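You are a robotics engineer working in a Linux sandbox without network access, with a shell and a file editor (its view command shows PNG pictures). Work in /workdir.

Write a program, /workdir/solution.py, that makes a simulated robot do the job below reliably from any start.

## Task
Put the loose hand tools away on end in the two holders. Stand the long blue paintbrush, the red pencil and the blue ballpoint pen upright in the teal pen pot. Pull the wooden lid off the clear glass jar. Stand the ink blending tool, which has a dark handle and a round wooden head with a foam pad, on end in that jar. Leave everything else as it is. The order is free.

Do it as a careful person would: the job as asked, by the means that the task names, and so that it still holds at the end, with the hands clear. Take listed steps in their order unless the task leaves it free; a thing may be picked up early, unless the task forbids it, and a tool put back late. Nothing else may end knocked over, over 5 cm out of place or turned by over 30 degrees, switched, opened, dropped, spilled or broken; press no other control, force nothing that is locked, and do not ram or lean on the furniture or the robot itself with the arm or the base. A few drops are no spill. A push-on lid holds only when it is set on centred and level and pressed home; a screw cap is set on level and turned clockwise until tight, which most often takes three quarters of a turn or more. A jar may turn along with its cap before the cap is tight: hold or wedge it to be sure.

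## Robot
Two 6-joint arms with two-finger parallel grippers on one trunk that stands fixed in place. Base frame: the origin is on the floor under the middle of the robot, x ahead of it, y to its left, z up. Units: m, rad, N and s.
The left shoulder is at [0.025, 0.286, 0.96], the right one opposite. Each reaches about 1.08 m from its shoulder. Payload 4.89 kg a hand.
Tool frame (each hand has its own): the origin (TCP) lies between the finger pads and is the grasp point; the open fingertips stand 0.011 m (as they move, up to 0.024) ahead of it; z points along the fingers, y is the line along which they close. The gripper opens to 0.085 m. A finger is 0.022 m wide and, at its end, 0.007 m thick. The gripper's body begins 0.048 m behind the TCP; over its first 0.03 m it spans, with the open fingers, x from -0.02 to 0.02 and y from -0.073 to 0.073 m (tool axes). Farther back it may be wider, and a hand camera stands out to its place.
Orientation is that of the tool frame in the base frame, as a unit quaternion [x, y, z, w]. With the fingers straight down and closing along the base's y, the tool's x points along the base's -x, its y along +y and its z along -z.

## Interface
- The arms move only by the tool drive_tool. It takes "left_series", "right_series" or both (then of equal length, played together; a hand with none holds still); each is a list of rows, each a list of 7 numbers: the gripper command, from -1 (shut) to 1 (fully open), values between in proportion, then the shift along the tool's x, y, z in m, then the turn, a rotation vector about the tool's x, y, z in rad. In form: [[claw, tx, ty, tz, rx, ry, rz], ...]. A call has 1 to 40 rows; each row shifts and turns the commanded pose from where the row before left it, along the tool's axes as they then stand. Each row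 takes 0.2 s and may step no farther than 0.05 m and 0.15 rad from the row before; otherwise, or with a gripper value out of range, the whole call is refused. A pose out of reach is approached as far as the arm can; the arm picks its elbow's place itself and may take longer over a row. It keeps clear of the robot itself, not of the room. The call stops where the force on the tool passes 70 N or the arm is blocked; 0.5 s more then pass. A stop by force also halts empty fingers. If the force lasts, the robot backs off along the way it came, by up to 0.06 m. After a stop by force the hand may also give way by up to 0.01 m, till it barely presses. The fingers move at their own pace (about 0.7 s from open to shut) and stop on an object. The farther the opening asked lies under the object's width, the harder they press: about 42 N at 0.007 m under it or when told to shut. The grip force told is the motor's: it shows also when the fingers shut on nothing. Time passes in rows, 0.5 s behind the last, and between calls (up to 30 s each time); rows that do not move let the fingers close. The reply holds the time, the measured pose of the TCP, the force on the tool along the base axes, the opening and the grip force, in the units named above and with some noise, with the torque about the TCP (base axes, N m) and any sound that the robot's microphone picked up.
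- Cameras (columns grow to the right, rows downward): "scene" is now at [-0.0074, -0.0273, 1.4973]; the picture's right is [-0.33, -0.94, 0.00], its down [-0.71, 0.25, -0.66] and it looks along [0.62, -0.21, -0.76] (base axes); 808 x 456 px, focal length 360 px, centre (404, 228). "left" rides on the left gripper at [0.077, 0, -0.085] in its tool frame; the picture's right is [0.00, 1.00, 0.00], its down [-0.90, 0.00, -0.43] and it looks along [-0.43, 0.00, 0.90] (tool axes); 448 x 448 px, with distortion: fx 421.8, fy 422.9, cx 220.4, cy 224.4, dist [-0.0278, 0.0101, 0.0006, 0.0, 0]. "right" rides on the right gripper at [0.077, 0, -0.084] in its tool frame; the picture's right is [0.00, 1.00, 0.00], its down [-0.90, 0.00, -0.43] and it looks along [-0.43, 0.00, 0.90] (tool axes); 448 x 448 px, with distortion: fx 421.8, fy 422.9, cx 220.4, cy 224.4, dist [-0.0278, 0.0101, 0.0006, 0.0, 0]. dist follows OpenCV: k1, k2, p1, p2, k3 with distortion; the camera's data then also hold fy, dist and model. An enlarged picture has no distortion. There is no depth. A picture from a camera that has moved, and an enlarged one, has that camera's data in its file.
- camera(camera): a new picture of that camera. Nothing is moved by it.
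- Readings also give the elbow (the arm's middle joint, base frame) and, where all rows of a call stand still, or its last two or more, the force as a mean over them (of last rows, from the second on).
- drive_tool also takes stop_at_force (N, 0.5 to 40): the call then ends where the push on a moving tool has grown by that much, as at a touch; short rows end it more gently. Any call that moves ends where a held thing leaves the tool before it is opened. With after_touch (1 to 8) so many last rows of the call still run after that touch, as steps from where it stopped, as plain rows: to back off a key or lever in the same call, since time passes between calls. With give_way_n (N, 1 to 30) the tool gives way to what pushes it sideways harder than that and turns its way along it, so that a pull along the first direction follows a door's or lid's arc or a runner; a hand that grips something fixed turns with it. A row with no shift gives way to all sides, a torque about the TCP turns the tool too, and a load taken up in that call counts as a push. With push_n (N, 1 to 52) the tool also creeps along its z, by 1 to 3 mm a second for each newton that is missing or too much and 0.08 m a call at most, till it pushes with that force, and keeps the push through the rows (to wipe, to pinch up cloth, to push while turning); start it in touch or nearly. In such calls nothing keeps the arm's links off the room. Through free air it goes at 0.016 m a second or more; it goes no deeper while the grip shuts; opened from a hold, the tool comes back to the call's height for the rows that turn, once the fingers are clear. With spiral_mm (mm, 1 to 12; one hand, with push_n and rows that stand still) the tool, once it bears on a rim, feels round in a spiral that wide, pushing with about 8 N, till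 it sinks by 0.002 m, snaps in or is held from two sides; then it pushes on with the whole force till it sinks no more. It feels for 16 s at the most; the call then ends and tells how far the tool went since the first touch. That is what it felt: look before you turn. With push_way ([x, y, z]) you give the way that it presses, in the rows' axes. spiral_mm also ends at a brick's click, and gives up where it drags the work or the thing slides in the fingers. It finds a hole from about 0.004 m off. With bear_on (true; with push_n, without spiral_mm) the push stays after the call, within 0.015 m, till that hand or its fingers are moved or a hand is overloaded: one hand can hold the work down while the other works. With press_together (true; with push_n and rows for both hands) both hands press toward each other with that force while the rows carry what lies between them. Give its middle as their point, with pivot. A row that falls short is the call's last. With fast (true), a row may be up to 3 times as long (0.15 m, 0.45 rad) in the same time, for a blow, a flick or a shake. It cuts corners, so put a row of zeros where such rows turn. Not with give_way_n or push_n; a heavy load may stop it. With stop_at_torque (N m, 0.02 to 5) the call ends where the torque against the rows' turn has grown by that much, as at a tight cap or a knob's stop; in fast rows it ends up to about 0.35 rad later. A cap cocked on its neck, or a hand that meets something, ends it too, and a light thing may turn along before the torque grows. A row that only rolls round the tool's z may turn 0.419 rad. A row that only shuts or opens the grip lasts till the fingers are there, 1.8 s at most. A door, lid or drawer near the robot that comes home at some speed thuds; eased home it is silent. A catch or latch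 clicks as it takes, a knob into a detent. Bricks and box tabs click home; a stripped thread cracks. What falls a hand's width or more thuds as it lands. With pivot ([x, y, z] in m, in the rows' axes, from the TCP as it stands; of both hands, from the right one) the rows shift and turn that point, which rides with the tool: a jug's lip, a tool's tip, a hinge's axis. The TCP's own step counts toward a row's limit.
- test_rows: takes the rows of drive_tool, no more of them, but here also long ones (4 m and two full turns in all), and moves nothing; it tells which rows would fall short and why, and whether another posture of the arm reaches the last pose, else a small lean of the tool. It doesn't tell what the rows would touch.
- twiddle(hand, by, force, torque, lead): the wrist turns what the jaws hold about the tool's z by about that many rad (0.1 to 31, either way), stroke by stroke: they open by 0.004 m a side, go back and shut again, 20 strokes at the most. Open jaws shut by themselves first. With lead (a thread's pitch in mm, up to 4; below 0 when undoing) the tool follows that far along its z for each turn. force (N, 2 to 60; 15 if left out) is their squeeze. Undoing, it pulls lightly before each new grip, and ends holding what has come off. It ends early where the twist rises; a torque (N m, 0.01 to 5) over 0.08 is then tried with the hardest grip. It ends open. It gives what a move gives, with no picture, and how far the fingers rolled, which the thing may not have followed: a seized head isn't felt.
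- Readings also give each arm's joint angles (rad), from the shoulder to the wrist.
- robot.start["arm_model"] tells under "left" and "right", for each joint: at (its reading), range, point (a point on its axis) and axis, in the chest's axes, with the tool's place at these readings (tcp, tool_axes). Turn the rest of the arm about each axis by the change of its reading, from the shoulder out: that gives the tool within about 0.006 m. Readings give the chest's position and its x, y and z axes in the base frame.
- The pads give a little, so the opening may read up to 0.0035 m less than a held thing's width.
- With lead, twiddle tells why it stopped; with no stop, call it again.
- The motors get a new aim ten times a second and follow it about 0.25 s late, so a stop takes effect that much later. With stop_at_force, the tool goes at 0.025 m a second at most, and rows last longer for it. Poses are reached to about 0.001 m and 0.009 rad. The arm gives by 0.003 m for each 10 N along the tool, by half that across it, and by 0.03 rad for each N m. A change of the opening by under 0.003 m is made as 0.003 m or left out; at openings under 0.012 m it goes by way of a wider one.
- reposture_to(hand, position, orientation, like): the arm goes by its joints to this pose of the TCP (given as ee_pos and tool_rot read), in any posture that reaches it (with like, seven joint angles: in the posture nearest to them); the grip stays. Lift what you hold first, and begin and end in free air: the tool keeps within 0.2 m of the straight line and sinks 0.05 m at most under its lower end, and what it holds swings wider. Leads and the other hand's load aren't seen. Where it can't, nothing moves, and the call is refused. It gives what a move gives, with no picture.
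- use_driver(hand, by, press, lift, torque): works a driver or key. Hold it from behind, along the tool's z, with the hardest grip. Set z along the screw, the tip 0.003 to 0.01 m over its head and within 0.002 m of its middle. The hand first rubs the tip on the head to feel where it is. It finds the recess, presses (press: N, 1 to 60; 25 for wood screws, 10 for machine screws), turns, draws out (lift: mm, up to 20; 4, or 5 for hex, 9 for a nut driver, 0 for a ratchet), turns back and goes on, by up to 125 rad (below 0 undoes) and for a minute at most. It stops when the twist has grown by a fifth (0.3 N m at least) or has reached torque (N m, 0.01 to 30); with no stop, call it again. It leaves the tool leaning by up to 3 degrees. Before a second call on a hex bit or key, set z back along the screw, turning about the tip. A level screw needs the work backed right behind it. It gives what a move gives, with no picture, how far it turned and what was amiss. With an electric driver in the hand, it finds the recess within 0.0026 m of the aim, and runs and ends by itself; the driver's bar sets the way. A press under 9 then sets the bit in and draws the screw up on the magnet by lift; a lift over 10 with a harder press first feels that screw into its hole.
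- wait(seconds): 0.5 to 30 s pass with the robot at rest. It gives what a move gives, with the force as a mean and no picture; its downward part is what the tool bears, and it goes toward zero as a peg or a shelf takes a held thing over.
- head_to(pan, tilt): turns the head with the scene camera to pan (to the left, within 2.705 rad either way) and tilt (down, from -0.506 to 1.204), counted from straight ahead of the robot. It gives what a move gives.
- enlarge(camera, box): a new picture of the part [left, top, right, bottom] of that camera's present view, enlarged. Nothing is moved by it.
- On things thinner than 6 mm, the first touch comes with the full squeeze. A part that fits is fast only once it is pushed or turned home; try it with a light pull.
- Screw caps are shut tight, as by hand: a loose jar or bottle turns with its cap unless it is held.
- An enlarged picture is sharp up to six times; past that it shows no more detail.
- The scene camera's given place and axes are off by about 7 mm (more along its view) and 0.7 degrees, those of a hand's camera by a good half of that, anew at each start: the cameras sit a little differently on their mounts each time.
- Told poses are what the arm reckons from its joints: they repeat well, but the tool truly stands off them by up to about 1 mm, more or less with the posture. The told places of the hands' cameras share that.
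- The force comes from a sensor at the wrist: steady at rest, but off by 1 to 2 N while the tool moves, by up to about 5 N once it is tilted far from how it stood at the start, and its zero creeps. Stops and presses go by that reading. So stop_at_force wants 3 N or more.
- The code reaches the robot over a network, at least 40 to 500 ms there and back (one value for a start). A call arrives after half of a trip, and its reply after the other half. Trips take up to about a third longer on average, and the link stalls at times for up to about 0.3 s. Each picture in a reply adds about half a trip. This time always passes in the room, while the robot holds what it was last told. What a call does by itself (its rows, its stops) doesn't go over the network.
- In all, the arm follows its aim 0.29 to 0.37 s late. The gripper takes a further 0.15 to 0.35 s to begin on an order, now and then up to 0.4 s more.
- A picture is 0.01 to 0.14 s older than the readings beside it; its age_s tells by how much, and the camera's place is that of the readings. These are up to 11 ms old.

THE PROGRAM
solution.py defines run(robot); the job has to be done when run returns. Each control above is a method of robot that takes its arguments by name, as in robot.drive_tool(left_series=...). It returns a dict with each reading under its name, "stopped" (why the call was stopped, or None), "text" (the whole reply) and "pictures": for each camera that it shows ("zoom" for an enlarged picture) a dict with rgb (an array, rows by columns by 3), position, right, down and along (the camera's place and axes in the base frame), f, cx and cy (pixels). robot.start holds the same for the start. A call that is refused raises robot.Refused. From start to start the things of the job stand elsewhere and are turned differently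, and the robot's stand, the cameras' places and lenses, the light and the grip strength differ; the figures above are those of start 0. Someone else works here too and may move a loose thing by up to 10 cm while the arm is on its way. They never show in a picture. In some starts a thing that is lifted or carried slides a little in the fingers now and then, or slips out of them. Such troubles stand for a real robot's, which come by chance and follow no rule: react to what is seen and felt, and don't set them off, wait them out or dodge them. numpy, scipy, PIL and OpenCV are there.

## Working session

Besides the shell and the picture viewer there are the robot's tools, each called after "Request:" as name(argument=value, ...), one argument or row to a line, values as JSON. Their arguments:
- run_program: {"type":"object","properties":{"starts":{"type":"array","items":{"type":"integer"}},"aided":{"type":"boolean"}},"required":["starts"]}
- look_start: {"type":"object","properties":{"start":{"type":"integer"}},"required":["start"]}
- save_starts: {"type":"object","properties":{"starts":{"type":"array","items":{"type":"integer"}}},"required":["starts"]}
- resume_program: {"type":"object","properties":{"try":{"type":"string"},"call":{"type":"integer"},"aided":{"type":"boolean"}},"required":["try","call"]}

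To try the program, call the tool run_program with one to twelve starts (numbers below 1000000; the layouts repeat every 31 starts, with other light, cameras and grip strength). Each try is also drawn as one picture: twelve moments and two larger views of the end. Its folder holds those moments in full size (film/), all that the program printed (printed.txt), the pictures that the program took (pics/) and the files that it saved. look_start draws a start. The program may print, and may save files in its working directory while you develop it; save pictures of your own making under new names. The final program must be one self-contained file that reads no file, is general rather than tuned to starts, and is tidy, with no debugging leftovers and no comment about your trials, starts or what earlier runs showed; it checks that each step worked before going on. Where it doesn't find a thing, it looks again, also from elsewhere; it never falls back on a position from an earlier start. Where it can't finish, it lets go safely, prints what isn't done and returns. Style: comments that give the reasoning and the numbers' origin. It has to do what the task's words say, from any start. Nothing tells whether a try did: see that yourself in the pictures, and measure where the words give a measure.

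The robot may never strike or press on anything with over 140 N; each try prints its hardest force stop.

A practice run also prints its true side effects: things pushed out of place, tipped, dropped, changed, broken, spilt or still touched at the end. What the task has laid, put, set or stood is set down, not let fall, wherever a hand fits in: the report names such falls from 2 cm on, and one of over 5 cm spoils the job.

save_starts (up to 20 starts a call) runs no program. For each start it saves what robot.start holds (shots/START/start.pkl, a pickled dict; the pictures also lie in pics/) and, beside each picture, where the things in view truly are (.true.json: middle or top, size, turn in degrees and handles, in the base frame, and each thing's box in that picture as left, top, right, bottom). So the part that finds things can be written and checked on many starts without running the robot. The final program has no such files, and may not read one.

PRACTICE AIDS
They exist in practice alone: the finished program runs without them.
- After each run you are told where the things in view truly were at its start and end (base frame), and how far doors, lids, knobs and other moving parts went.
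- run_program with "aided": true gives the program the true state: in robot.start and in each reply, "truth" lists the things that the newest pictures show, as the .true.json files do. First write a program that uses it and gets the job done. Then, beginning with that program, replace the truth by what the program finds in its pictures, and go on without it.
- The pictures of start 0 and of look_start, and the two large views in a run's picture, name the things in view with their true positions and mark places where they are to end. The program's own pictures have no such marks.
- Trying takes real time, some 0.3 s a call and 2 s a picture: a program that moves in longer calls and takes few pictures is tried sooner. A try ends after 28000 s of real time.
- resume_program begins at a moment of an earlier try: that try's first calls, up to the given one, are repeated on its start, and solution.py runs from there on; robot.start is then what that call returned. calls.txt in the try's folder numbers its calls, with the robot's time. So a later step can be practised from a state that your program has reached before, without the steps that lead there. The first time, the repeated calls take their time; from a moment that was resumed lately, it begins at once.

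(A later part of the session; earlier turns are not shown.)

```bash
cd /workdir; mkdir -p dev view; cat > dev/summ.py <<'E'
import pickle, json, numpy as np
for s in range(31):
    d=pickle.load(open(f'shots/{s}/start.pkl','rb'))
    T={}
    for c in ('scene','left','right'):
        for t in json.load(open(f'shots/{s}/pics/000_{c}.true.json'))['things']:
            T[t['name']]=t
    print(s,'L',d['left_ee_pos'],'R',d['right_ee_pos'],'head',d['head pan, tilt'],'chest',d['chest position'], d['left_tool_rot'], d['right_tool_rot'])
    for n,t in sorted(T.items()):
        print('   %-20s'%n,t['centre'],t['size'],t['yaw'],t['tilt'],t['foot_top_z'])
E
python3 dev/summ.py
```

```text
0 L [0.5382, 0.157, 1.1697] R [0.5126, -0.3737, 1.08] head [-0.333, 0.857] chest [-0.0002, -0.0002, 0.9599] [0.0, 1.0, 0.0, 0.0] [0.0, 1.0, 0.0, -0.001]
   art brush            [0.757, 0.169, 0.765] [0.225, 0.009, 0.01] 50.0 0 [0.76, 0.77]
   glass storage jar    [0.718, -0.233, 0.807] [0.08, 0.08, 0.094] -22.0 0 [0.76, 0.854]
   ink blending tool    [0.744, 0.31, 0.775] [0.032, 0.032, 0.079] -90.0 95 [0.753, 0.796]
   lid                  [0.718, -0.233, 0.857] [0.08, 0.08, 0.025] -22.0 0 [0.844, 0.87]
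   pen                  [0.683, -0.549, 0.765] [0.142, 0.012, 0.01] -156.0 0 [0.76, 0.77]
   pencil               [0.659, -0.019, 0.764] [0.172, 0.008, 0.008] 116.0 0 [0.76, 0.768]
   teal pen pot         [0.813, -0.047, 0.809] [0.08, 0.08, 0.098] 179.0 0 [0.76, 0.858]
1 L [0.4637, 0.101, 1.1772] R [0.6787, -0.3866, 1.0865] head [-0.283, 0.616] chest [-0.0002, -0.0002, 0.96] [0.0, 1.0, 0.0, 0.0] [-0.001, 1.0, -0.001, -0.001]
   art brush            [0.75, 0.115, 0.765] [0.225, 0.009, 0.01] 89.0 0 [0.76, 0.77]
   black rubber mallet  [0.985, -0.491, 0.775] [0.202, 0.056, 0.035] -90.0 3 [0.752, 0.798]
   brown card offcut    [0.919, -0.536, 0.76] [0.046, 0.022, 0.0] -90.0 0 [0.76, 0.76]
   glass storage jar    [0.747, -0.263, 0.807] [0.08, 0.08, 0.094] 40.0 0 [0.76, 0.854]
   ink blending tool    [0.794, 0.31, 0.775] [0.032, 0.032, 0.079] -90.0 95 [0.753, 0.796]
   lid                  [0.747, -0.263, 0.857] [0.08, 0.08, 0.025] 40.0 0 [0.844, 0.87]
   pen                  [0.845, -0.439, 0.765] [0.142, 0.012, 0.01] -41.0 0 [0.76, 0.77]
   pencil               [0.845, 0.076, 0.764] [0.172, 0.008, 0.008] -61.0 0 [0.76, 0.768]
   teal pen pot         [0.78, -0.102, 0.809] [0.08, 0.08, 0.098] 58.0 0 [0.76, 0.858]
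2 L [0.5252, 0.1961, 1.1587] R [0.6059, -0.3261, 1.0831] head [0.086, 0.881] chest [0.0, 0.0, 0.96] [0.0, 1.0, 0.0, 0.0] [0.0, 1.0, 0.0, 0.0]
   art brush            [0.851, 0.032, 0.765] [0.225, 0.009, 0.01] -142.0 0 [0.76, 0.77]
   glass storage jar    [0.749, -0.158, 0.807] [0.08, 0.08, 0.094] 81.0 0 [0.76, 0.854]
   ink blending tool    [0.844, 0.31, 0.775] [0.032, 0.032, 0.079] -90.0 95 [0.753, 0.796]
   lid                  [0.749, -0.158, 0.857] [0.08, 0.08, 0.025] 81.0 0 [0.844, 0.87]
   pen                  [0.798, -0.549, 0.765] [0.142, 0.012, 0.01] 53.0 0 [0.76, 0.77]
   pencil               [0.753, 0.205, 0.764] [0.172, 0.008, 0.008] -114.0 0 [0.76, 0.768]
   teal pen pot         [0.925, -0.108, 0.809] [0.08, 0.08, 0.098] -10.0 0 [0.76, 0.858]
3 L [0.5476, 0.1201, 1.0991] R [0.4869, -0.2785, 1.1162] head [-0.014, 0.675] chest [-0.0001, 0.0002, 0.9599] [0.0, 1.0, 0.0, 0.0] [0.001, 1.0, 0.0, 0.0]
   art brush            [0.87, 0.013, 0.765] [0.225, 0.009, 0.01] 89.0 0 [0.76, 0.77]
   glass storage jar    [0.7, -0.436, 0.807] [0.08, 0.08, 0.094] 179.0 0 [0.76, 0.854]
   ink blending tool    [0.794, 0.31, 0.775] [0.032, 0.032, 0.079] -90.0 95 [0.753, 0.796]
   lid                  [0.7, -0.436, 0.857] [0.08, 0.08, 0.025] 179.0 0 [0.844, 0.87]
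   pen                  [0.852, -0.376, 0.765] [0.142, 0.012, 0.01] 38.0 0 [0.76, 0.77]
   pencil               [0.679, 0.199, 0.764] [0.172, 0.008, 0.008] 124.0 0 [0.76, 0.768]
   teal pen pot         [0.704, -0.039, 0.809] [0.08, 0.08, 0.098] -159.0 0 [0.76, 0.858]
4 L [0.5384, 0.156, 1.1724] R [0.4822, -0.285, 1.1297] head [-0.208, 0.707] chest [-0.0001, -0.0001, 0.96] [0.0, 1.0, 0.0, 0.0] [0.0, 1.0, 0.001, 0.001]
   art brush            [0.791, 0.031, 0.765] [0.225, 0.009, 0.01] 11.0 0 [0.76, 0.77]
   glass storage jar    [0.866, -0.303, 0.807] [0.08, 0.08, 0.094] -145.0 0 [0.76, 0.854]
   ink blending tool    [0.794, 0.31, 0.775] [0.032, 0.032, 0.079] -90.0 95 [0.753, 0.796]
   pen                  [0.806, -0.541, 0.765] [0.142, 0.012, 0.01] 179.0 0 [0.76, 0.77]
   pencil               [0.691, 0.163, 0.764] [0.172, 0.008, 0.008] -32.0 0 [0.76, 0.768]
   teal pen pot         [0.868, -0.162, 0.809] [0.08, 0.08, 0.098] 104.0 0 [0.76, 0.858]
5 L [0.534, 0.17, 1.0825] R [0.5723, -0.2914, 1.115] head [-0.141, 0.656] chest [0.0, -0.0, 0.9599] [0.0, 1.0, 0.0, 0.0] [0.0, 1.0, 0.0, 0.001]
   art brush            [0.852, -0.088, 0.765] [0.225, 0.009, 0.01] -94.0 0 [0.76, 0.77]
   glass storage jar    [0.783, -0.075, 0.807] [0.08, 0.08, 0.094] -94.0 0 [0.76, 0.854]
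   ink blending tool    [0.794, 0.26, 0.775] [0.032, 0.032, 0.079] -90.0 95 [0.753, 0.796]
   lid                  [0.783, -0.075, 0.857] [0.08, 0.08, 0.025] -94.0 0 [0.844, 0.87]
   pen                  [0.661, -0.509, 0.765] [0.142, 0.012, 0.01] -74.0 0 [0.76, 0.77]
   pencil               [0.701, 0.115, 0.764] [0.172, 0.008, 0.008] 63.0 0 [0.76, 0.768]
   teal pen pot         [0.676, -0.195, 0.809] [0.08, 0.08, 0.098] 147.0 0 [0.76, 0.858]
6 L [0.5261, 0.1932, 1.1684] R [0.4916, -0.2689, 1.075] head [0.187, 0.621] chest [-0.0, 0.0002, 0.9602] [0.0, 1.0, 0.0, 0.0] [0.0, 1.0, 0.0, 0.0]
   art brush            [0.704, 0.375, 0.765] [0.225, 0.009, 0.01] -87.0 0 [0.76, 0.77]
   glass storage jar    [0.668, -0.261, 0.807] [0.08, 0.08, 0.094] -175.0 0 [0.76, 0.854]
   ink blending tool    [0.794, 0.36, 0.775] [0.032, 0.032, 0.079] -90.0 95 [0.753, 0.796]
   lid                  [0.668, -0.261, 0.857] [0.08, 0.08, 0.025] -175.0 0 [0.844, 0.87]
   pen                  [0.751, -0.408, 0.765] [0.142, 0.012, 0.01] 132.0 0 [0.76, 0.77]
   pencil               [0.683, 0.016, 0.764] [0.172, 0.008, 0.008] 55.0 0 [0.76, 0.768]
   teal pen pot         [0.862, -0.033, 0.809] [0.08, 0.08, 0.098] 99.0 0 [0.76, 0.858]
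7 L [0.5936, 0.149, 1.0957] R [0.6294, -0.3967, 1.1172] head [-0.148, 0.866] chest [-0.0001, -0.0001, 0.9599] [0.0, 1.0, 0.0, 0.0] [0.0, 1.0, -0.001, 0.0]
   art brush            [0.756, 0.038, 0.765] [0.225, 0.009, 0.01] 175.0 0 [0.76, 0.77]
   glass storage jar    [0.678, -0.122, 0.807] [0.08, 0.08, 0.094] -45.0 0 [0.76, 0.854]
   ink blending tool    [0.794, 0.36, 0.775] [0.032, 0.032, 0.079] -90.0 95 [0.753, 0.796]
   lid                  [0.678, -0.122, 0.857] [0.08, 0.08, 0.025] -45.0 0 [0.844, 0.87]
   pen                  [0.78, -0.496, 0.765] [0.142, 0.012, 0.01] -31.0 0 [0.76, 0.77]
   pencil               [0.789, 0.094, 0.764] [0.172, 0.008, 0.008] -15.0 0 [0.76, 0.768]
   teal pen pot         [0.862, -0.036, 0.809] [0.08, 0.08, 0.098] -102.0 0 [0.76, 0.858]
8 L [0.5866, 0.2078, 1.0867] R [0.5332, -0.1724, 1.0849] head [0.291, 0.688] chest [-0.0001, 0.0001, 0.9601] [0.0, 1.0, 0.0, 0.0] [0.0, 1.0, 0.0, 0.0]
   art brush            [0.807, 0.256, 0.765] [0.225, 0.009, 0.01] 3.0 0 [0.76, 0.77]
   glass storage jar    [0.746, -0.138, 0.807] [0.08, 0.08, 0.094] -84.0 0 [0.76, 0.854]
   ink blending tool    [0.744, 0.36, 0.775] [0.032, 0.032, 0.079] -90.0 95 [0.753, 0.796]
   lid                  [0.746, -0.138, 0.857] [0.08, 0.08, 0.025] -84.0 0 [0.844, 0.87]
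   pen                  [0.747, -0.31, 0.765] [0.142, 0.012, 0.01] 25.0 0 [0.76, 0.77]
   pencil               [0.683, 0.047, 0.764] [0.172, 0.008, 0.008] 111.0 0 [0.76, 0.768]
   teal pen pot         [0.794, 0.045, 0.809] [0.08, 0.08, 0.098] -63.0 0 [0.76, 0.858]
9 L [0.5389, 0.1536, 1.1686] R [0.6434, -0.2896, 1.0902] head [0.066, 0.805] chest [-0.0, -0.0, 0.96] [0.0, 1.0, 0.0, 0.0] [0.0, 1.0, 0.0, 0.0]
   art brush            [0.883, 0.178, 0.765] [0.225, 0.009, 0.01] -87.0 0 [0.76, 0.77]
   glass storage jar    [0.846, -0.17, 0.807] [0.08, 0.08, 0.094] -79.0 0 [0.76, 0.854]
   ink blending tool    [0.794, 0.36, 0.775] [0.032, 0.032, 0.079] -90.0 95 [0.753, 0.796]
   lid                  [0.846, -0.17, 0.857] [0.08, 0.08, 0.025] -79.0 0 [0.844, 0.87]
   pen                  [0.726, -0.407, 0.765] [0.142, 0.012, 0.01] -108.0 0 [0.76, 0.77]
   pencil               [0.689, 0.211, 0.764] [0.172, 0.008, 0.008] -33.0 0 [0.76, 0.768]
   teal pen pot         [0.695, -0.04, 0.809] [0.08, 0.08, 0.098] -2.0 0 [0.76, 0.858]
10 L [0.5316, 0.177, 1.0788] R [0.623, -0.3456, 1.1493] head [0.18, 0.815] chest [-0.0002, 0.0, 0.9599] [0.0, 1.0, 0.0, 0.0] [0.0, 1.0, 0.0, 0.0]
   art brush            [0.708, 0.099, 0.765] [0.225, 0.009, 0.01] -98.0 0 [0.76, 0.77]
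   glass storage jar    [0.748, -0.213, 0.807] [0.08, 0.08, 0.094] 155.0 0 [0.76, 0.854]
   ink blending tool    [0.844, 0.31, 0.775] [0.032, 0.032, 0.079] -90.0 95 [0.753, 0.796]
   lid                  [0.748, -0.213, 0.857] [0.08, 0.08, 0.025] 155.0 0 [0.844, 0.87]
   pen                  [0.726, -0.449, 0.765] [0.142, 0.012, 0.01] -44.0 0 [0.76, 0.77]
   pencil               [0.879, 0.173, 0.764] [0.172, 0.008, 0.008] 116.0 0 [0.76, 0.768]
   teal pen pot         [0.899, -0.062, 0.809] [0.08, 0.08, 0.098] -145.0 0 [0.76, 0.858]
11 L [0.5494, 0.1126, 1.1337] R [0.5771, -0.4364, 1.1486] head [0.086, 0.644] chest [-0.0001, -0.0002, 0.96] [0.0, 1.0, -0.001, 0.0] [0.0, 1.0, 0.0, -0.001]
   art brush            [0.765, 0.006, 0.765] [0.225, 0.009, 0.01] 88.0 0 [0.76, 0.77]
   glass storage jar    [0.734, -0.405, 0.807] [0.08, 0.08, 0.094] -25.0 0 [0.76, 0.854]
   ink blending tool    [0.744, 0.26, 0.775] [0.032, 0.032, 0.079] -90.0 95 [0.753, 0.796]
   lid                  [0.734, -0.405, 0.857] [0.08, 0.08, 0.025] -25.0 0 [0.844, 0.87]
   pen                  [0.613, -0.363, 0.765] [0.142, 0.012, 0.01] 122.0 0 [0.76, 0.77]
   pencil               [0.639, -0.028, 0.764] [0.172, 0.008, 0.008] 145.0 9 [0.759, 0.768]
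   teal pen pot         [0.745, -0.177, 0.809] [0.08, 0.08, 0.098] -2.0 0 [0.76, 0.858]
12 L [0.5247, 0.1978, 1.1385] R [0.5185, -0.2133, 1.0952] head [0.113, 0.785] chest [-0.0, -0.0002, 0.9598] [0.0, 1.0, 0.0, 0.0] [0.001, 1.0, 0.001, 0.001]
   art brush            [0.841, 0.173, 0.765] [0.225, 0.009, 0.01] -60.0 0 [0.76, 0.77]
   glass storage jar    [0.773, -0.124, 0.807] [0.08, 0.08, 0.094] -157.0 0 [0.76, 0.854]
   ink blending tool    [0.794, 0.36, 0.775] [0.032, 0.032, 0.079] -90.0 95 [0.753, 0.796]
   lid                  [0.773, -0.124, 0.857] [0.08, 0.08, 0.025] -157.0 0 [0.844, 0.87]
   pen                  [0.754, -0.338, 0.765] [0.142, 0.012, 0.01] -6.0 0 [0.76, 0.77]
   pencil               [0.638, 0.249, 0.764] [0.172, 0.008, 0.008] 90.0 0 [0.76, 0.768]
   teal pen pot         [0.714, 0.019, 0.809] [0.08, 0.08, 0.098] 169.0 0 [0.76, 0.858]
13 L [0.5481, 0.2361, 1.0782] R [0.5039, -0.2461, 1.1648] head [-0.082, 0.618] chest [-0.0002, -0.0, 0.96] [0.0, 1.0, 0.0, 0.001] [0.0, 1.0, 0.0, 0.0]
   art brush            [0.752, 0.244, 0.765] [0.225, 0.009, 0.01] 3.0 0 [0.76, 0.77]
   glass storage jar    [0.671, -0.309, 0.807] [0.08, 0.08, 0.094] -99.0 0 [0.76, 0.854]
   ink blending tool    [0.794, 0.31, 0.775] [0.032, 0.032, 0.079] -90.0 95 [0.753, 0.796]
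   lid                  [0.671, -0.309, 0.857] [0.08, 0.08, 0.025] -99.0 0 [0.844, 0.87]
   pen                  [0.82, -0.255, 0.765] [0.142, 0.012, 0.01] -56.0 0 [0.76, 0.77]
   pencil               [0.815, 0.142, 0.764] [0.172, 0.008, 0.008] -1.0 0 [0.76, 0.768]
   teal pen pot         [0.835, 0.028, 0.809] [0.08, 0.08, 0.098] 173.0 0 [0.76, 0.858]
14 L [0.534, 0.1707, 1.1049] R [0.5909, -0.2135, 1.1269] head [-0.091, 0.757] chest [0.0001, 0.0, 0.96] [0.0, 1.0, -0.001, 0.001] [0.0, 1.0, 0.0, 0.0]
   art brush            [0.866, 0.201, 0.765] [0.225, 0.009, 0.01] -65.0 0 [0.76, 0.77]
   glass storage jar    [0.735, -0.163, 0.807] [0.08, 0.08, 0.094] -142.0 0 [0.76, 0.854]
   ink blending tool    [0.844, 0.36, 0.775] [0.032, 0.032, 0.079] -90.0 95 [0.753, 0.796]
   lid                  [0.735, -0.163, 0.857] [0.08, 0.08, 0.025] -142.0 0 [0.844, 0.87]
   pen                  [0.822, -0.367, 0.765] [0.142, 0.012, 0.01] -91.0 0 [0.76, 0.77]
   pencil               [0.775, 0.201, 0.764] [0.172, 0.008, 0.008] 87.0 0 [0.76, 0.768]
   teal pen pot         [0.916, -0.147, 0.809] [0.08, 0.08, 0.098] 79.0 0 [0.76, 0.858]
15 L [0.4609, 0.1125, 1.1706] R [0.5824, -0.4659, 1.0937] head [-0.021, 0.574] chest [-0.0, -0.0001, 0.96] [0.0, 1.0, 0.0, 0.0] [0.001, 1.0, 0.001, 0.0]
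   art brush            [0.73, 0.073, 0.765] [0.225, 0.009, 0.01] 113.0 0 [0.76, 0.77]
   brown card offcut    [0.869, -0.536, 0.76] [0.046, 0.022, 0.0] -90.0 0 [0.76, 0.76]
   glass storage jar    [0.808, -0.327, 0.807] [0.08, 0.08, 0.094] -40.0 0 [0.76, 0.854]
   ink blending tool    [0.744, 0.31, 0.775] [0.032, 0.032, 0.079] -90.0 95 [0.753, 0.796]
   lid                  [0.808, -0.327, 0.857] [0.08, 0.08, 0.025] -40.0 0 [0.844, 0.87]
   pen                  [0.668, -0.348, 0.765] [0.142, 0.012, 0.01] -74.0 0 [0.76, 0.77]
   pencil               [0.685, -0.09, 0.764] [0.172, 0.008, 0.008] 26.0 0 [0.76, 0.768]
   teal pen pot         [0.826, -0.096, 0.809] [0.08, 0.08, 0.098] -81.0 0 [0.76, 0.858]
16 L [0.4742, 0.0121, 1.1259] R [0.5973, -0.4157, 1.0733] head [-0.408, 0.717] chest [-0.0002, 0.0, 0.9599] [0.0, 1.0, 0.0, 0.0] [0.001, 1.0, 0.0, -0.001]
   art brush            [0.632, -0.003, 0.765] [0.225, 0.009, 0.01] 54.0 0 [0.76, 0.77]
   brown card offcut    [0.869, -0.586, 0.76] [0.046, 0.022, 0.0] -90.0 0 [0.76, 0.76]
   glass storage jar    [0.695, -0.454, 0.807] [0.08, 0.08, 0.094] -103.0 0 [0.76, 0.854]
   ink blending tool    [0.744, 0.26, 0.775] [0.032, 0.032, 0.079] -90.0 95 [0.753, 0.796]
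   lid                  [0.695, -0.454, 0.857] [0.08, 0.08, 0.025] -103.0 0 [0.844, 0.87]
   pen                  [0.638, -0.29, 0.765] [0.142, 0.012, 0.01] -80.0 0 [0.76, 0.77]
   pencil               [0.826, -0.09, 0.764] [0.172, 0.008, 0.008] -89.0 0 [0.76, 0.768]
   teal pen pot         [0.78, -0.255, 0.809] [0.08, 0.08, 0.098] 154.0 0 [0.76, 0.858]
17 L [0.537, 0.1604, 1.1318] R [0.6354, -0.411, 1.1454] head [0.031, 0.768] chest [-0.0, -0.0001, 0.9602] [0.0, 1.0, 0.0, 0.0] [0.0, 1.0, -0.001, 0.0]
   art brush            [0.856, 0.248, 0.765] [0.225, 0.009, 0.01] 4.0 0 [0.76, 0.77]
   glass storage jar    [0.842, -0.453, 0.807] [0.08, 0.08, 0.094] 44.0 0 [0.76, 0.854]
   ink blending tool    [0.794, 0.31, 0.775] [0.032, 0.032, 0.079] -90.0 95 [0.753, 0.796]
   lid                  [0.842, -0.453, 0.857] [0.08, 0.08, 0.025] 44.0 0 [0.844, 0.87]
   pen                  [0.67, -0.165, 0.765] [0.142, 0.012, 0.01] 63.0 0 [0.76, 0.77]
   pencil               [0.681, 0.006, 0.764] [0.172, 0.008, 0.008] -135.0 0 [0.76, 0.768]
   teal pen pot         [0.824, -0.135, 0.809] [0.08, 0.08, 0.098] -66.0 0 [0.76, 0.858]
18 L [0.5595, 0.034, 1.0713] R [0.4837, -0.3854, 1.1322] head [-0.447, 0.799] chest [0.0001, -0.0, 0.9599] [0.0, 1.0, 0.0, 0.0] [0.001, 1.0, -0.001, 0.001]
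   art brush            [0.757, 0.112, 0.765] [0.225, 0.009, 0.01] 95.0 0 [0.76, 0.77]
   glass storage jar    [0.797, -0.431, 0.807] [0.08, 0.08, 0.094] -117.0 0 [0.76, 0.854]
   ink blending tool    [0.744, 0.26, 0.775] [0.032, 0.032, 0.079] -90.0 95 [0.753, 0.796]
   lid                  [0.797, -0.431, 0.857] [0.08, 0.08, 0.025] -117.0 0 [0.844, 0.87]
   pen                  [0.75, -0.59, 0.765] [0.142, 0.012, 0.01] -144.0 0 [0.76, 0.77]
   pencil               [0.672, 0.116, 0.764] [0.172, 0.008, 0.008] -96.0 0 [0.76, 0.768]
   teal pen pot         [0.769, -0.139, 0.809] [0.08, 0.08, 0.098] -82.0 0 [0.76, 0.858]
19 L [0.6142, 0.2599, 1.0959] R [0.6177, -0.218, 1.1091] head [0.065, 0.834] chest [0.0001, 0.0001, 0.96] [0.0, 1.0, 0.0, 0.0] [0.001, 1.0, 0.0, 0.0]
   art brush            [0.853, 0.293, 0.765] [0.225, 0.009, 0.01] -179.0 0 [0.76, 0.77]
   glass storage jar    [0.727, -0.183, 0.807] [0.08, 0.08, 0.094] -105.0 0 [0.76, 0.854]
   ink blending tool    [0.794, 0.36, 0.775] [0.032, 0.032, 0.079] -90.0 95 [0.753, 0.796]
   lid                  [0.727, -0.183, 0.857] [0.08, 0.08, 0.025] -105.0 0 [0.844, 0.87]
   pen                  [0.825, -0.514, 0.765] [0.142, 0.012, 0.01] 58.0 0 [0.76, 0.77]
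   pencil               [0.712, 0.053, 0.764] [0.172, 0.008, 0.008] 98.0 0 [0.76, 0.768]
   teal pen pot         [0.872, 0.162, 0.809] [0.08, 0.08, 0.098] -175.0 0 [0.76, 0.858]
20 L [0.5564, 0.0644, 1.0923] R [0.4664, -0.3122, 1.1717] head [-0.204, 0.623] chest [0.0002, -0.0002, 0.9599] [0.0, 1.0, 0.0, -0.001] [0.002, 1.0, 0.0, 0.001]
   art brush            [0.762, 0.06, 0.765] [0.225, 0.009, 0.01] 82.0 0 [0.76, 0.77]
   glass storage jar    [0.727, -0.453, 0.807] [0.08, 0.08, 0.094] -156.0 0 [0.76, 0.854]
   ink blending tool    [0.744, 0.26, 0.775] [0.032, 0.032, 0.079] -90.0 95 [0.753, 0.796]
   lid                  [0.727, -0.453, 0.857] [0.08, 0.08, 0.025] -156.0 0 [0.844, 0.87]
   pen                  [0.634, -0.452, 0.765] [0.142, 0.012, 0.01] -101.0 0 [0.76, 0.77]
   pencil               [0.637, 0.037, 0.764] [0.172, 0.008, 0.008] -29.0 0 [0.76, 0.768]
   teal pen pot         [0.801, -0.121, 0.809] [0.08, 0.08, 0.098] 144.0 0 [0.76, 0.858]
21 L [0.5288, 0.1863, 1.1753] R [0.5234, -0.2919, 1.163] head [0.206, 0.88] chest [0.0002, -0.0001, 0.96] [0.0, 1.0, 0.0, 0.0] [0.0, 1.0, 0.0, 0.0]
   art brush            [0.878, 0.114, 0.765] [0.225, 0.009, 0.01] -89.0 0 [0.76, 0.77]
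   glass storage jar    [0.814, -0.17, 0.807] [0.08, 0.08, 0.094] -112.0 0 [0.76, 0.854]
   ink blending tool    [0.844, 0.31, 0.775] [0.032, 0.032, 0.079] -90.0 95 [0.753, 0.796]
   lid                  [0.814, -0.17, 0.857] [0.08, 0.08, 0.025] -112.0 0 [0.844, 0.87]
   pen                  [0.865, -0.385, 0.765] [0.142, 0.012, 0.01] 22.0 0 [0.76, 0.77]
   pencil               [0.784, 0.093, 0.764] [0.172, 0.008, 0.008] -124.0 0 [0.76, 0.768]
   teal pen pot         [0.826, -0.061, 0.809] [0.08, 0.08, 0.098] -173.0 0 [0.76, 0.858]
22 L [0.5395, 0.1522, 1.0896] R [0.5049, -0.2433, 1.1385] head [-0.417, 0.667] chest [-0.0, -0.0, 0.96] [0.0, 1.0, 0.0, 0.0] [0.0, 1.0, 0.0, 0.0]
   art brush            [0.838, 0.201, 0.765] [0.225, 0.009, 0.01] -7.0 0 [0.76, 0.77]
   glass storage jar    [0.689, -0.205, 0.807] [0.08, 0.08, 0.094] -22.0 0 [0.76, 0.854]
   ink blending tool    [0.794, 0.26, 0.775] [0.032, 0.032, 0.079] -90.0 95 [0.753, 0.796]
   lid                  [0.689, -0.205, 0.857] [0.08, 0.08, 0.025] -22.0 0 [0.844, 0.87]
   pen                  [0.668, -0.485, 0.765] [0.142, 0.012, 0.01] -113.0 0 [0.76, 0.77]
   pencil               [0.673, -0.059, 0.764] [0.172, 0.008, 0.008] -50.0 0 [0.76, 0.768]
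   teal pen pot         [0.863, -0.15, 0.809] [0.08, 0.08, 0.098] -146.0 0 [0.76, 0.858]
23 L [0.6009, 0.1236, 1.0976] R [0.5578, -0.2705, 1.1117] head [0.12, 0.611] chest [-0.0001, -0.0, 0.96] [0.0, 1.0, 0.0, 0.0] [0.0, 1.0, 0.0, 0.0]
   art brush            [0.81, 0.2, 0.765] [0.225, 0.009, 0.01] 0.0 0 [0.76, 0.77]
   glass storage jar    [0.683, -0.326, 0.807] [0.08, 0.08, 0.094] 107.0 0 [0.76, 0.854]
   ink blending tool    [0.744, 0.26, 0.775] [0.032, 0.032, 0.079] -90.0 95 [0.753, 0.796]
   lid                  [0.683, -0.326, 0.857] [0.08, 0.08, 0.025] 107.0 0 [0.844, 0.87]
   pen                  [0.634, -0.496, 0.765] [0.142, 0.012, 0.01] -155.0 0 [0.76, 0.77]
   pencil               [0.65, 0.302, 0.764] [0.172, 0.008, 0.008] -96.0 0 [0.76, 0.768]
   teal pen pot         [0.775, -0.087, 0.809] [0.08, 0.08, 0.098] 17.0 0 [0.76, 0.858]
24 L [0.5367, 0.1612, 1.0708] R [0.4959, -0.2621, 1.1775] head [0.054, 0.539] chest [0.0001, 0.0, 0.9602] [0.001, 1.0, 0.0, 0.0] [0.0, 1.0, 0.0, 0.0]
   art brush            [0.895, 0.114, 0.765] [0.225, 0.009, 0.01] -95.0 0 [0.76, 0.77]
   glass storage jar    [0.868, -0.396, 0.807] [0.08, 0.08, 0.094] -7.0 0 [0.76, 0.854]
   ink blending tool    [0.794, 0.36, 0.775] [0.032, 0.032, 0.079] -90.0 95 [0.753, 0.796]
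   pen                  [0.762, -0.115, 0.765] [0.142, 0.012, 0.01] 178.0 0 [0.76, 0.77]
   pencil               [0.701, 0.159, 0.764] [0.172, 0.008, 0.008] -85.0 0 [0.76, 0.768]
   teal pen pot         [0.672, -0.017, 0.809] [0.08, 0.08, 0.098] 20.0 0 [0.76, 0.858]
25 L [0.555, 0.0823, 1.0768] R [0.5553, -0.4215, 1.1286] head [-0.271, 0.836] chest [-0.0001, 0.0, 0.9599] [-0.001, 1.0, 0.0, -0.001] [0.0, 1.0, 0.0, 0.0]
   art brush            [0.793, 0.017, 0.765] [0.225, 0.009, 0.01] 91.0 0 [0.76, 0.77]
   glass storage jar    [0.783, -0.466, 0.807] [0.08, 0.08, 0.094] -34.0 0 [0.76, 0.854]
   ink blending tool    [0.794, 0.31, 0.775] [0.032, 0.032, 0.079] -90.0 95 [0.753, 0.796]
   lid                  [0.783, -0.466, 0.857] [0.08, 0.08, 0.025] -34.0 0 [0.844, 0.87]
   pen                  [0.694, -0.252, 0.765] [0.142, 0.012, 0.01] 137.0 0 [0.76, 0.77]
   pencil               [0.692, 0.028, 0.764] [0.172, 0.008, 0.008] -27.0 0 [0.76, 0.768]
   teal pen pot         [0.679, -0.086, 0.809] [0.08, 0.08, 0.098] 92.0 0 [0.76, 0.858]
26 L [0.6072, 0.1793, 1.1127] R [0.5568, -0.2509, 1.1157] head [-0.035, 0.785] chest [-0.0001, 0.0, 0.9602] [0.0, 1.0, 0.0, 0.0] [0.0, 1.0, 0.0, 0.0]
   art brush            [0.858, 0.17, 0.765] [0.225, 0.009, 0.01] -117.0 0 [0.76, 0.77]
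   glass storage jar    [0.79, -0.202, 0.807] [0.08, 0.08, 0.094] -19.0 0 [0.76, 0.854]
   ink blending tool    [0.794, 0.31, 0.775] [0.032, 0.032, 0.079] -90.0 95 [0.753, 0.796]
   lid                  [0.79, -0.202, 0.857] [0.08, 0.08, 0.025] -19.0 0 [0.844, 0.87]
   pen                  [0.732, -0.564, 0.765] [0.142, 0.012, 0.01] 127.0 0 [0.76, 0.77]
   pencil               [0.688, 0.352, 0.764] [0.172, 0.008, 0.008] 113.0 0 [0.76, 0.768]
   teal pen pot         [0.72, -0.081, 0.809] [0.08, 0.08, 0.098] 40.0 0 [0.76, 0.858]
27 L [0.6204, 0.2911, 1.1134] R [0.5063, -0.2406, 1.0718] head [-0.082, 0.922] chest [0.0001, 0.0, 0.9599] [0.0, 1.0, 0.0, 0.0] [0.003, 1.0, 0.001, -0.002]
   art brush            [0.881, 0.036, 0.765] [0.225, 0.009, 0.01] -88.0 0 [0.76, 0.77]
   glass storage jar    [0.679, -0.096, 0.807] [0.08, 0.08, 0.094] -28.0 0 [0.76, 0.854]
   ink blending tool    [0.794, 0.36, 0.775] [0.032, 0.032, 0.079] -90.0 95 [0.753, 0.796]
   lid                  [0.679, -0.096, 0.857] [0.08, 0.08, 0.025] -28.0 0 [0.844, 0.87]
   pen                  [0.708, -0.381, 0.765] [0.142, 0.012, 0.01] 5.0 0 [0.76, 0.77]
   pencil               [0.663, 0.149, 0.764] [0.172, 0.008, 0.008] 109.0 0 [0.76, 0.768]
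   teal pen pot         [0.799, -0.051, 0.809] [0.08, 0.08, 0.098] 73.0 0 [0.76, 0.858]
28 L [0.5539, 0.0838, 1.0849] R [0.6624, -0.4382, 1.0709] head [-0.138, 0.681] chest [-0.0001, 0.0, 0.9599] [0.001, 1.0, -0.001, -0.001] [0.0, 1.0, 0.0, 0.0]
   art brush            [0.911, 0.11, 0.765] [0.225, 0.009, 0.01] 65.0 0 [0.76, 0.77]
   brown card offcut    [0.969, -0.536, 0.76] [0.046, 0.022, 0.0] -90.0 0 [0.76, 0.76]
   glass storage jar    [0.739, -0.378, 0.807] [0.08, 0.08, 0.094] 158.0 0 [0.76, 0.854]
   ink blending tool    [0.844, 0.31, 0.775] [0.032, 0.032, 0.079] -90.0 95 [0.753, 0.796]
   lid                  [0.739, -0.378, 0.857] [0.08, 0.08, 0.025] 158.0 0 [0.844, 0.87]
   pen                  [0.819, -0.169, 0.765] [0.142, 0.012, 0.01] 15.0 0 [0.76, 0.77]
   pencil               [0.746, 0.06, 0.764] [0.172, 0.008, 0.008] 19.0 0 [0.76, 0.768]
   teal pen pot         [0.886, -0.266, 0.809] [0.08, 0.08, 0.098] -72.0 0 [0.76, 0.858]
29 L [0.5257, 0.1942, 1.166] R [0.5746, -0.2819, 1.0839] head [0.093, 0.548] chest [0.0001, -0.0, 0.9599] [0.001, 1.0, -0.002, 0.0] [0.0, 1.0, 0.0, 0.0]
   art brush            [0.842, 0.181, 0.765] [0.225, 0.009, 0.01] 57.0 0 [0.76, 0.77]
   glass storage jar    [0.781, -0.216, 0.807] [0.08, 0.08, 0.094] 101.0 0 [0.76, 0.854]
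   ink blending tool    [0.794, 0.36, 0.775] [0.032, 0.032, 0.079] -90.0 95 [0.753, 0.796]
   lid                  [0.781, -0.216, 0.857] [0.08, 0.08, 0.025] 101.0 0 [0.844, 0.87]
   pen                  [0.693, -0.295, 0.765] [0.142, 0.012, 0.01] 99.0 0 [0.76, 0.77]
   pencil               [0.683, 0.199, 0.764] [0.172, 0.008, 0.008] 50.0 0 [0.76, 0.768]
   teal pen pot         [0.862, -0.051, 0.809] [0.08, 0.08, 0.098] 82.0 0 [0.76, 0.858]
30 L [0.5413, 0.3261, 1.1058] R [0.5794, -0.2504, 1.0905] head [0.213, 0.607] chest [0.0001, -0.0, 0.9602] [0.0, 1.0, 0.0, 0.0] [0.0, 1.0, 0.0, 0.0]
   art brush            [0.858, 0.214, 0.765] [0.225, 0.009, 0.01] -121.0 0 [0.76, 0.77]
   glass storage jar    [0.869, 0.002, 0.807] [0.08, 0.08, 0.094] 77.0 0 [0.76, 0.854]
   ink blending tool    [0.794, 0.36, 0.775] [0.032, 0.032, 0.079] -90.0 95 [0.753, 0.796]
   lid                  [0.869, 0.002, 0.857] [0.08, 0.08, 0.025] 77.0 0 [0.844, 0.87]
   pen                  [0.793, -0.397, 0.765] [0.142, 0.012, 0.01] 109.0 0 [0.76, 0.77]
   pencil               [0.735, 0.223, 0.764] [0.172, 0.008, 0.008] 85.0 0 [0.76, 0.768]
   teal pen pot         [0.683, -0.081, 0.809] [0.08, 0.08, 0.098] 63.0 0 [0.76, 0.858]
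```

```bash
cd /workdir; cat > dev/mont.py <<'E'
import pickle, numpy as np, cv2,sys
for k in range(0,31,8):
    ims=[]
    for s in range(k,min(k+8,31)):
        d=pickle.load(open(f'shots/{s}/start.pkl','rb'))
        im=d['pictures']['scene']['rgb'][:,:,::-1].copy()
        cv2.putText(im,str(s),(10,440),0,1,(0,255,255),2)
        ims.append(im)
    while len(ims)<8: ims.append(np.zeros_like(ims[0]))
    cv2.imwrite(f'view/m{k}.png',np.vstack([np.hstack(ims[i:i+2]) for i in range(0,8,2)]))
E
python3 dev/mont.py
```

```text
(no output)
```

View /workdir/view/m0.png

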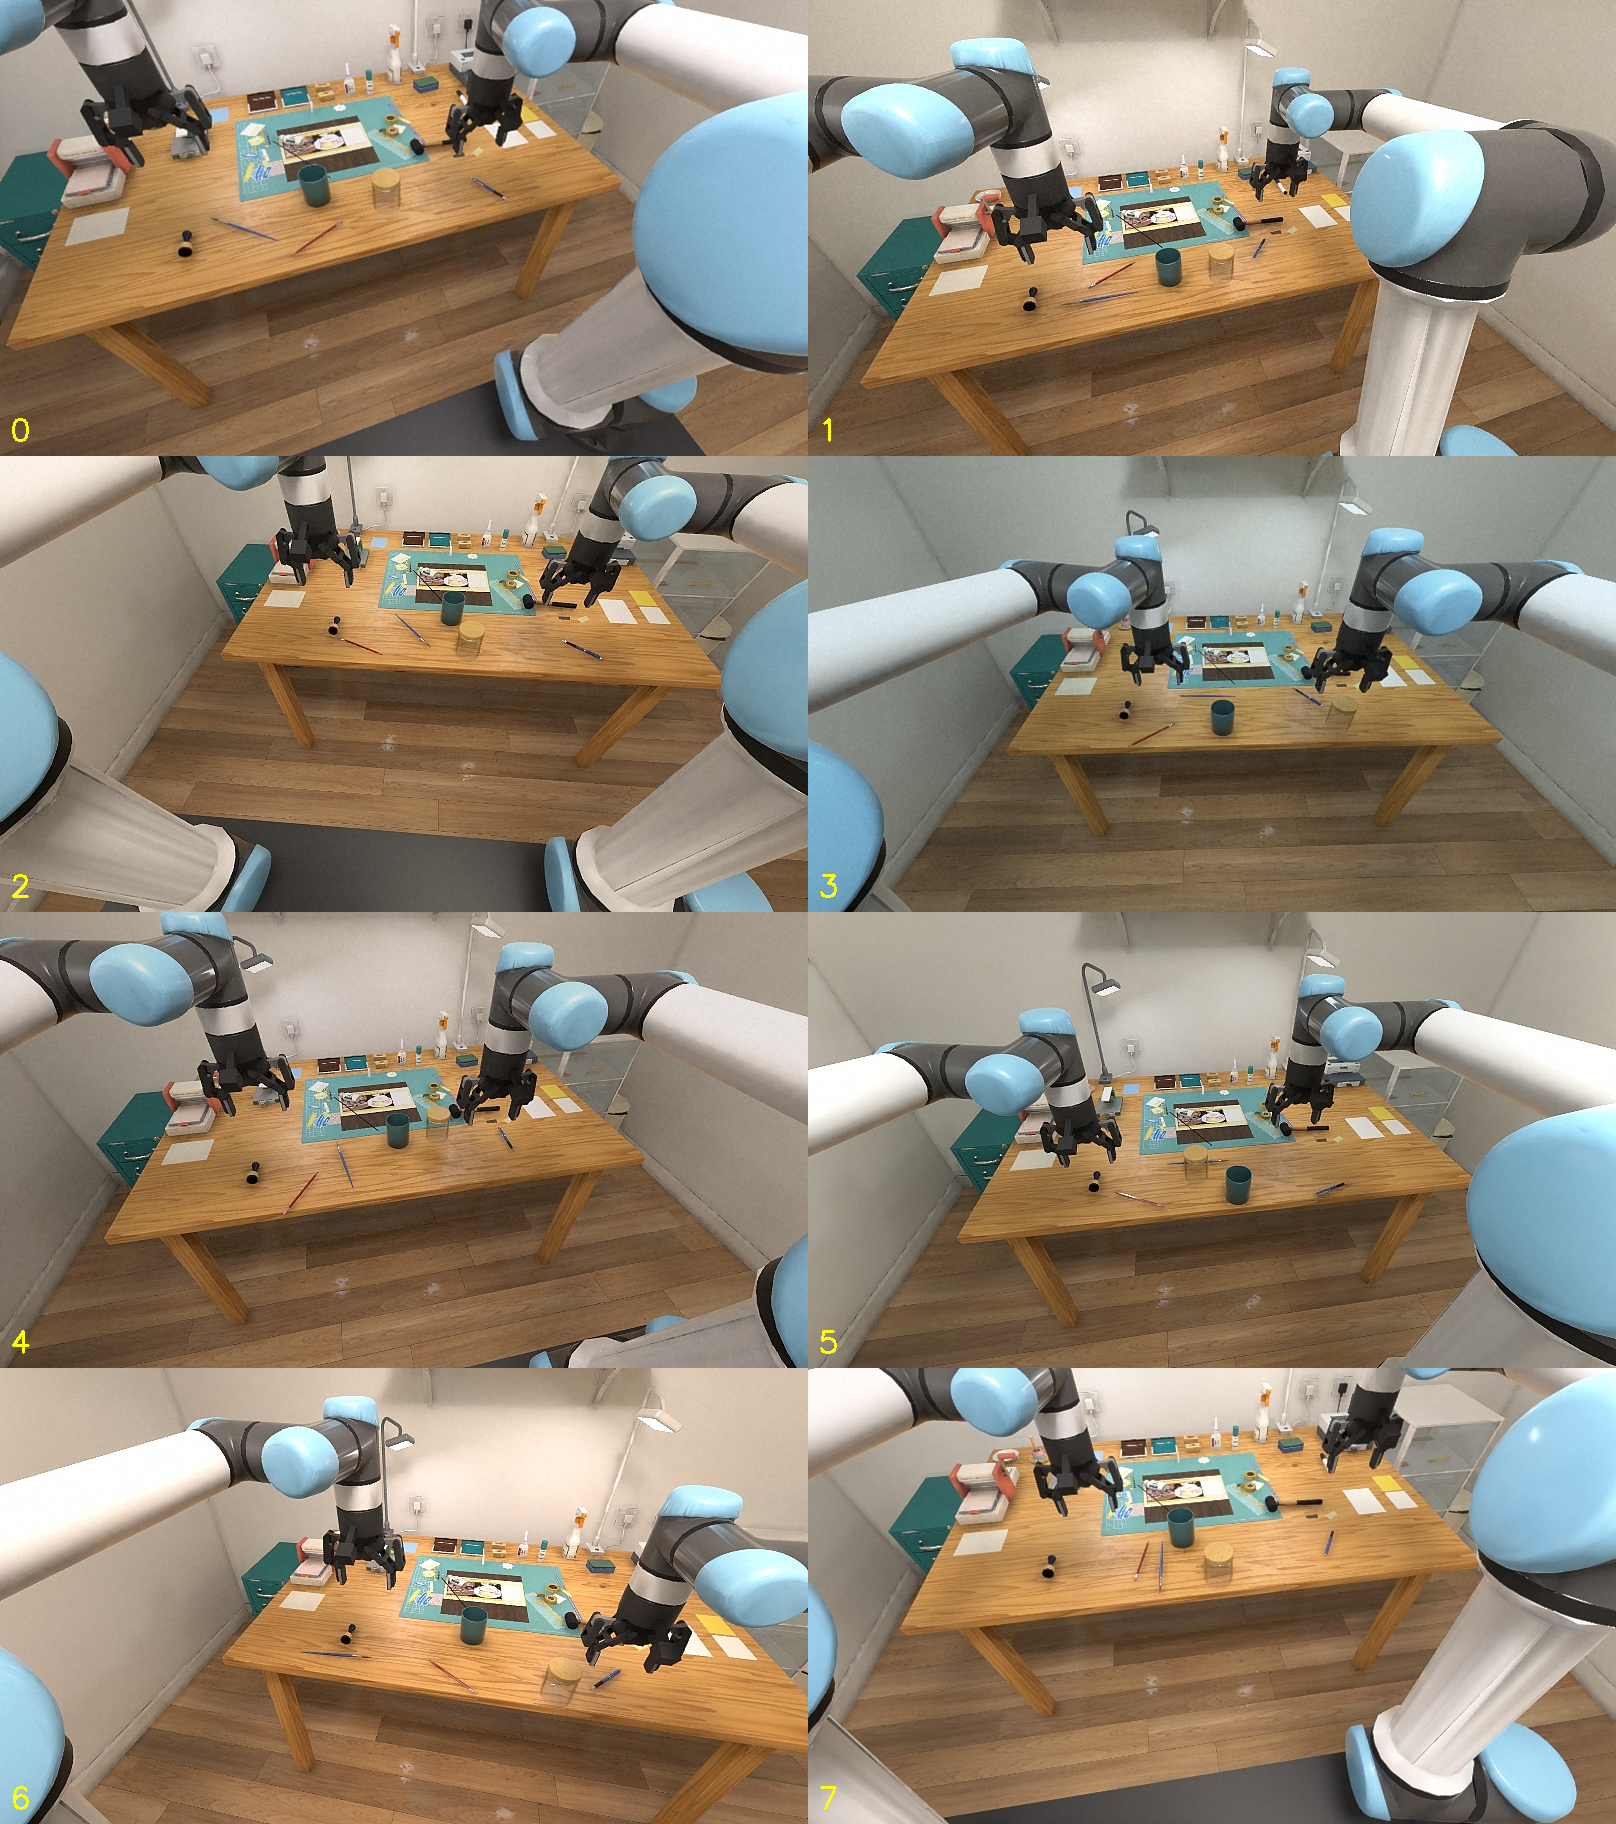

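View /workdir/view/m16.png

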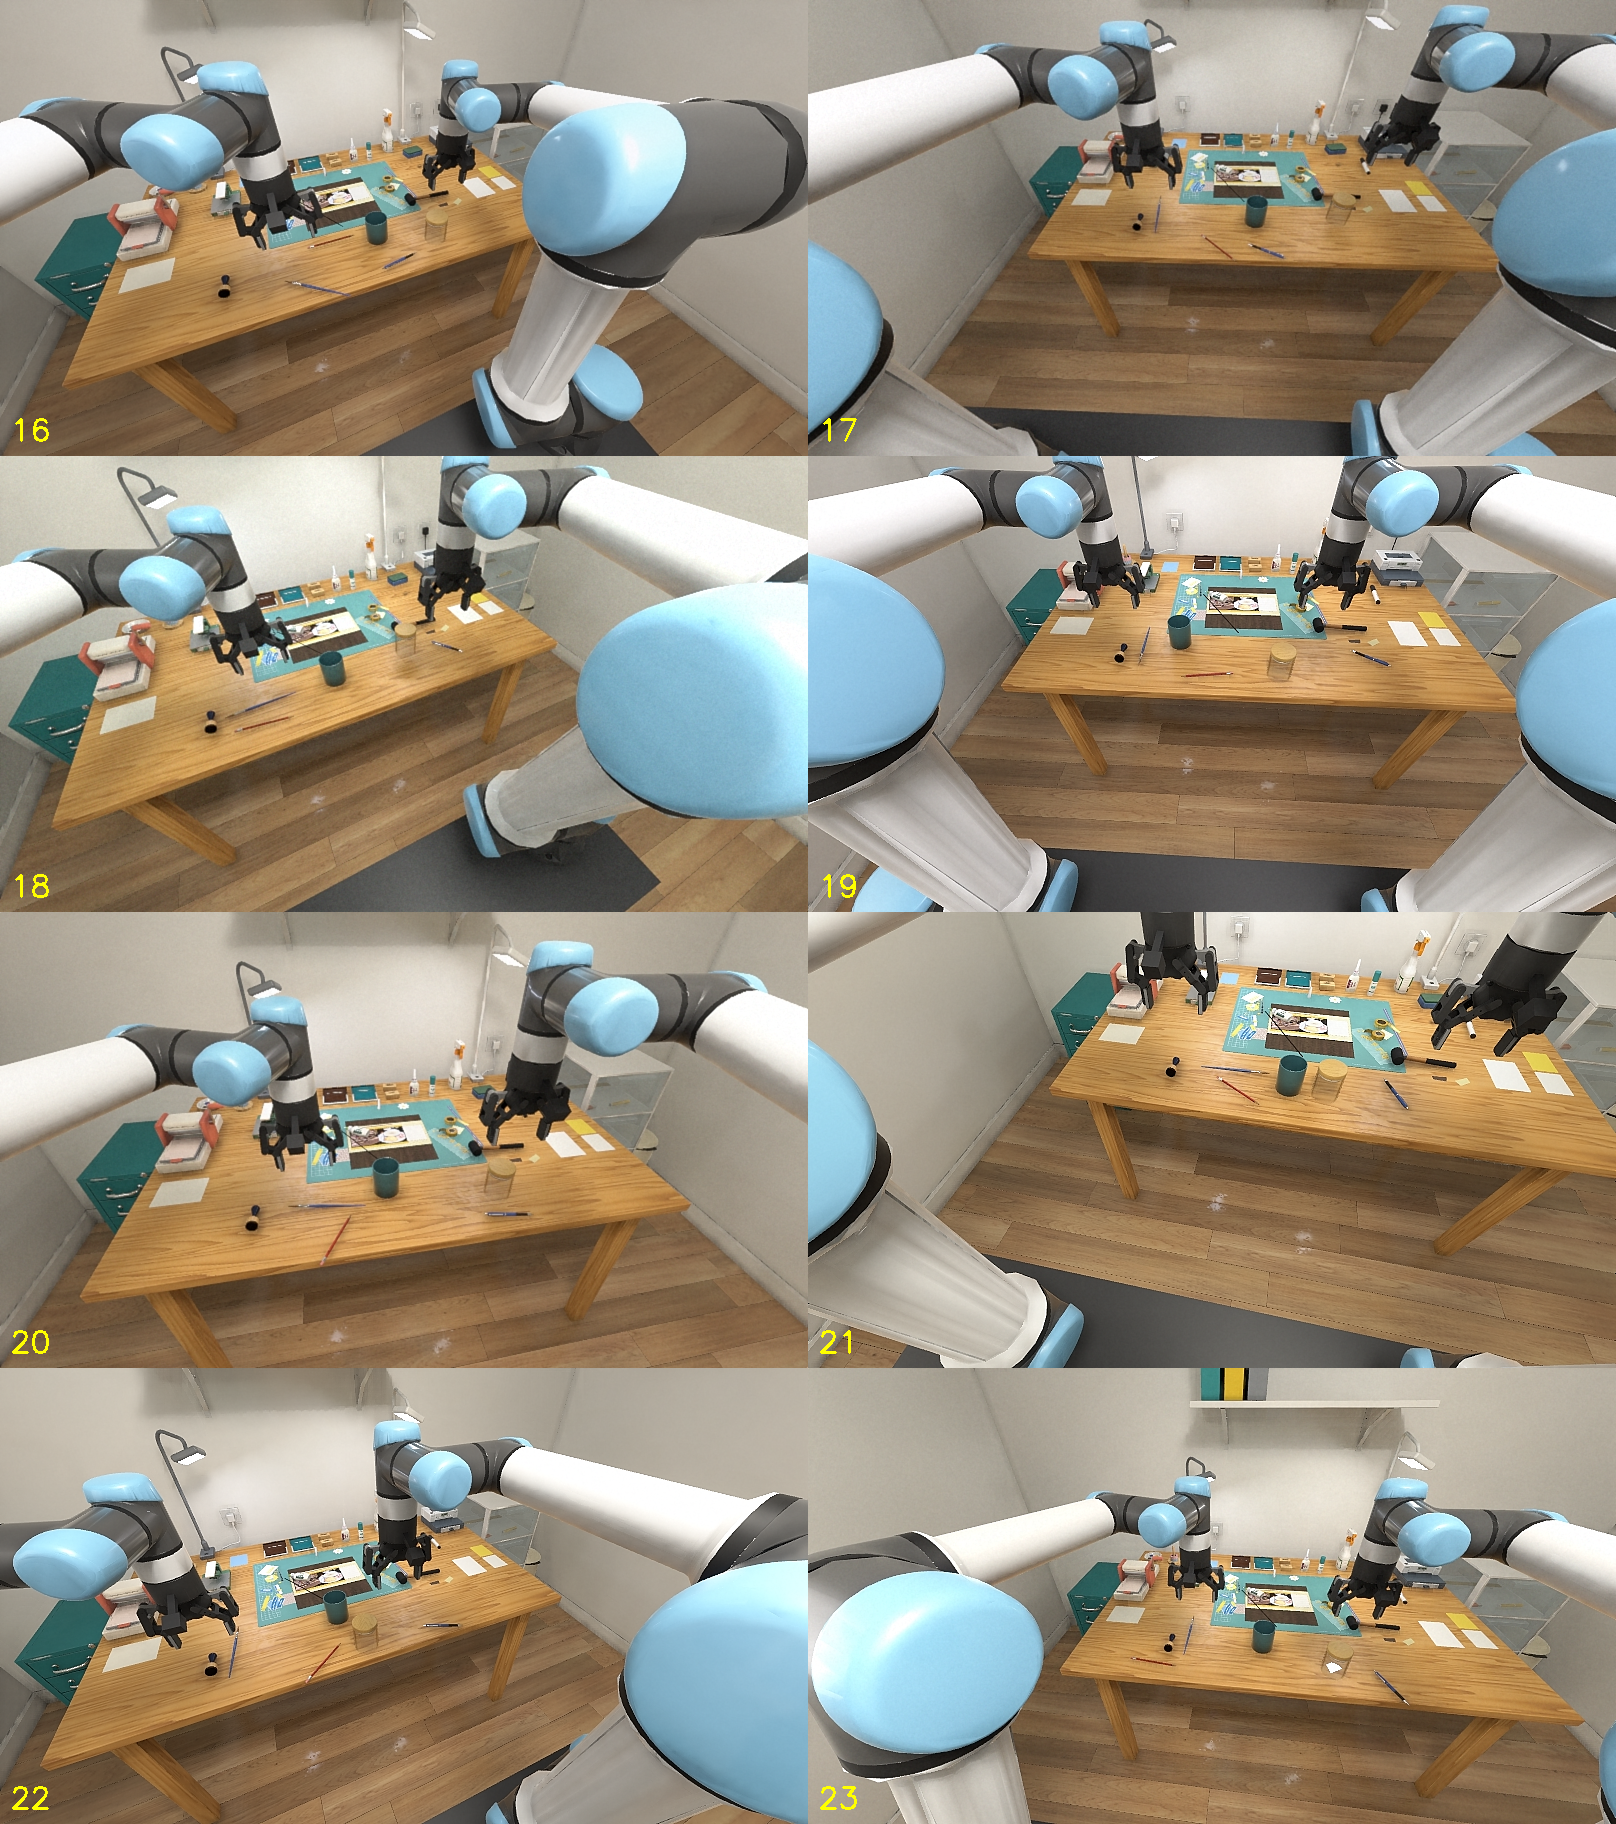

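```bash
cd /workdir; python3 -c "
import cv2
im=cv2.imread('start0/pics/000_scene.png')
cv2.imwrite('view/a.png',cv2.resize(im[140:230,280:650],None,fx=4,fy=4,interpolation=cv2.INTER_CUBIC))
"
```

```text
(no output)
```

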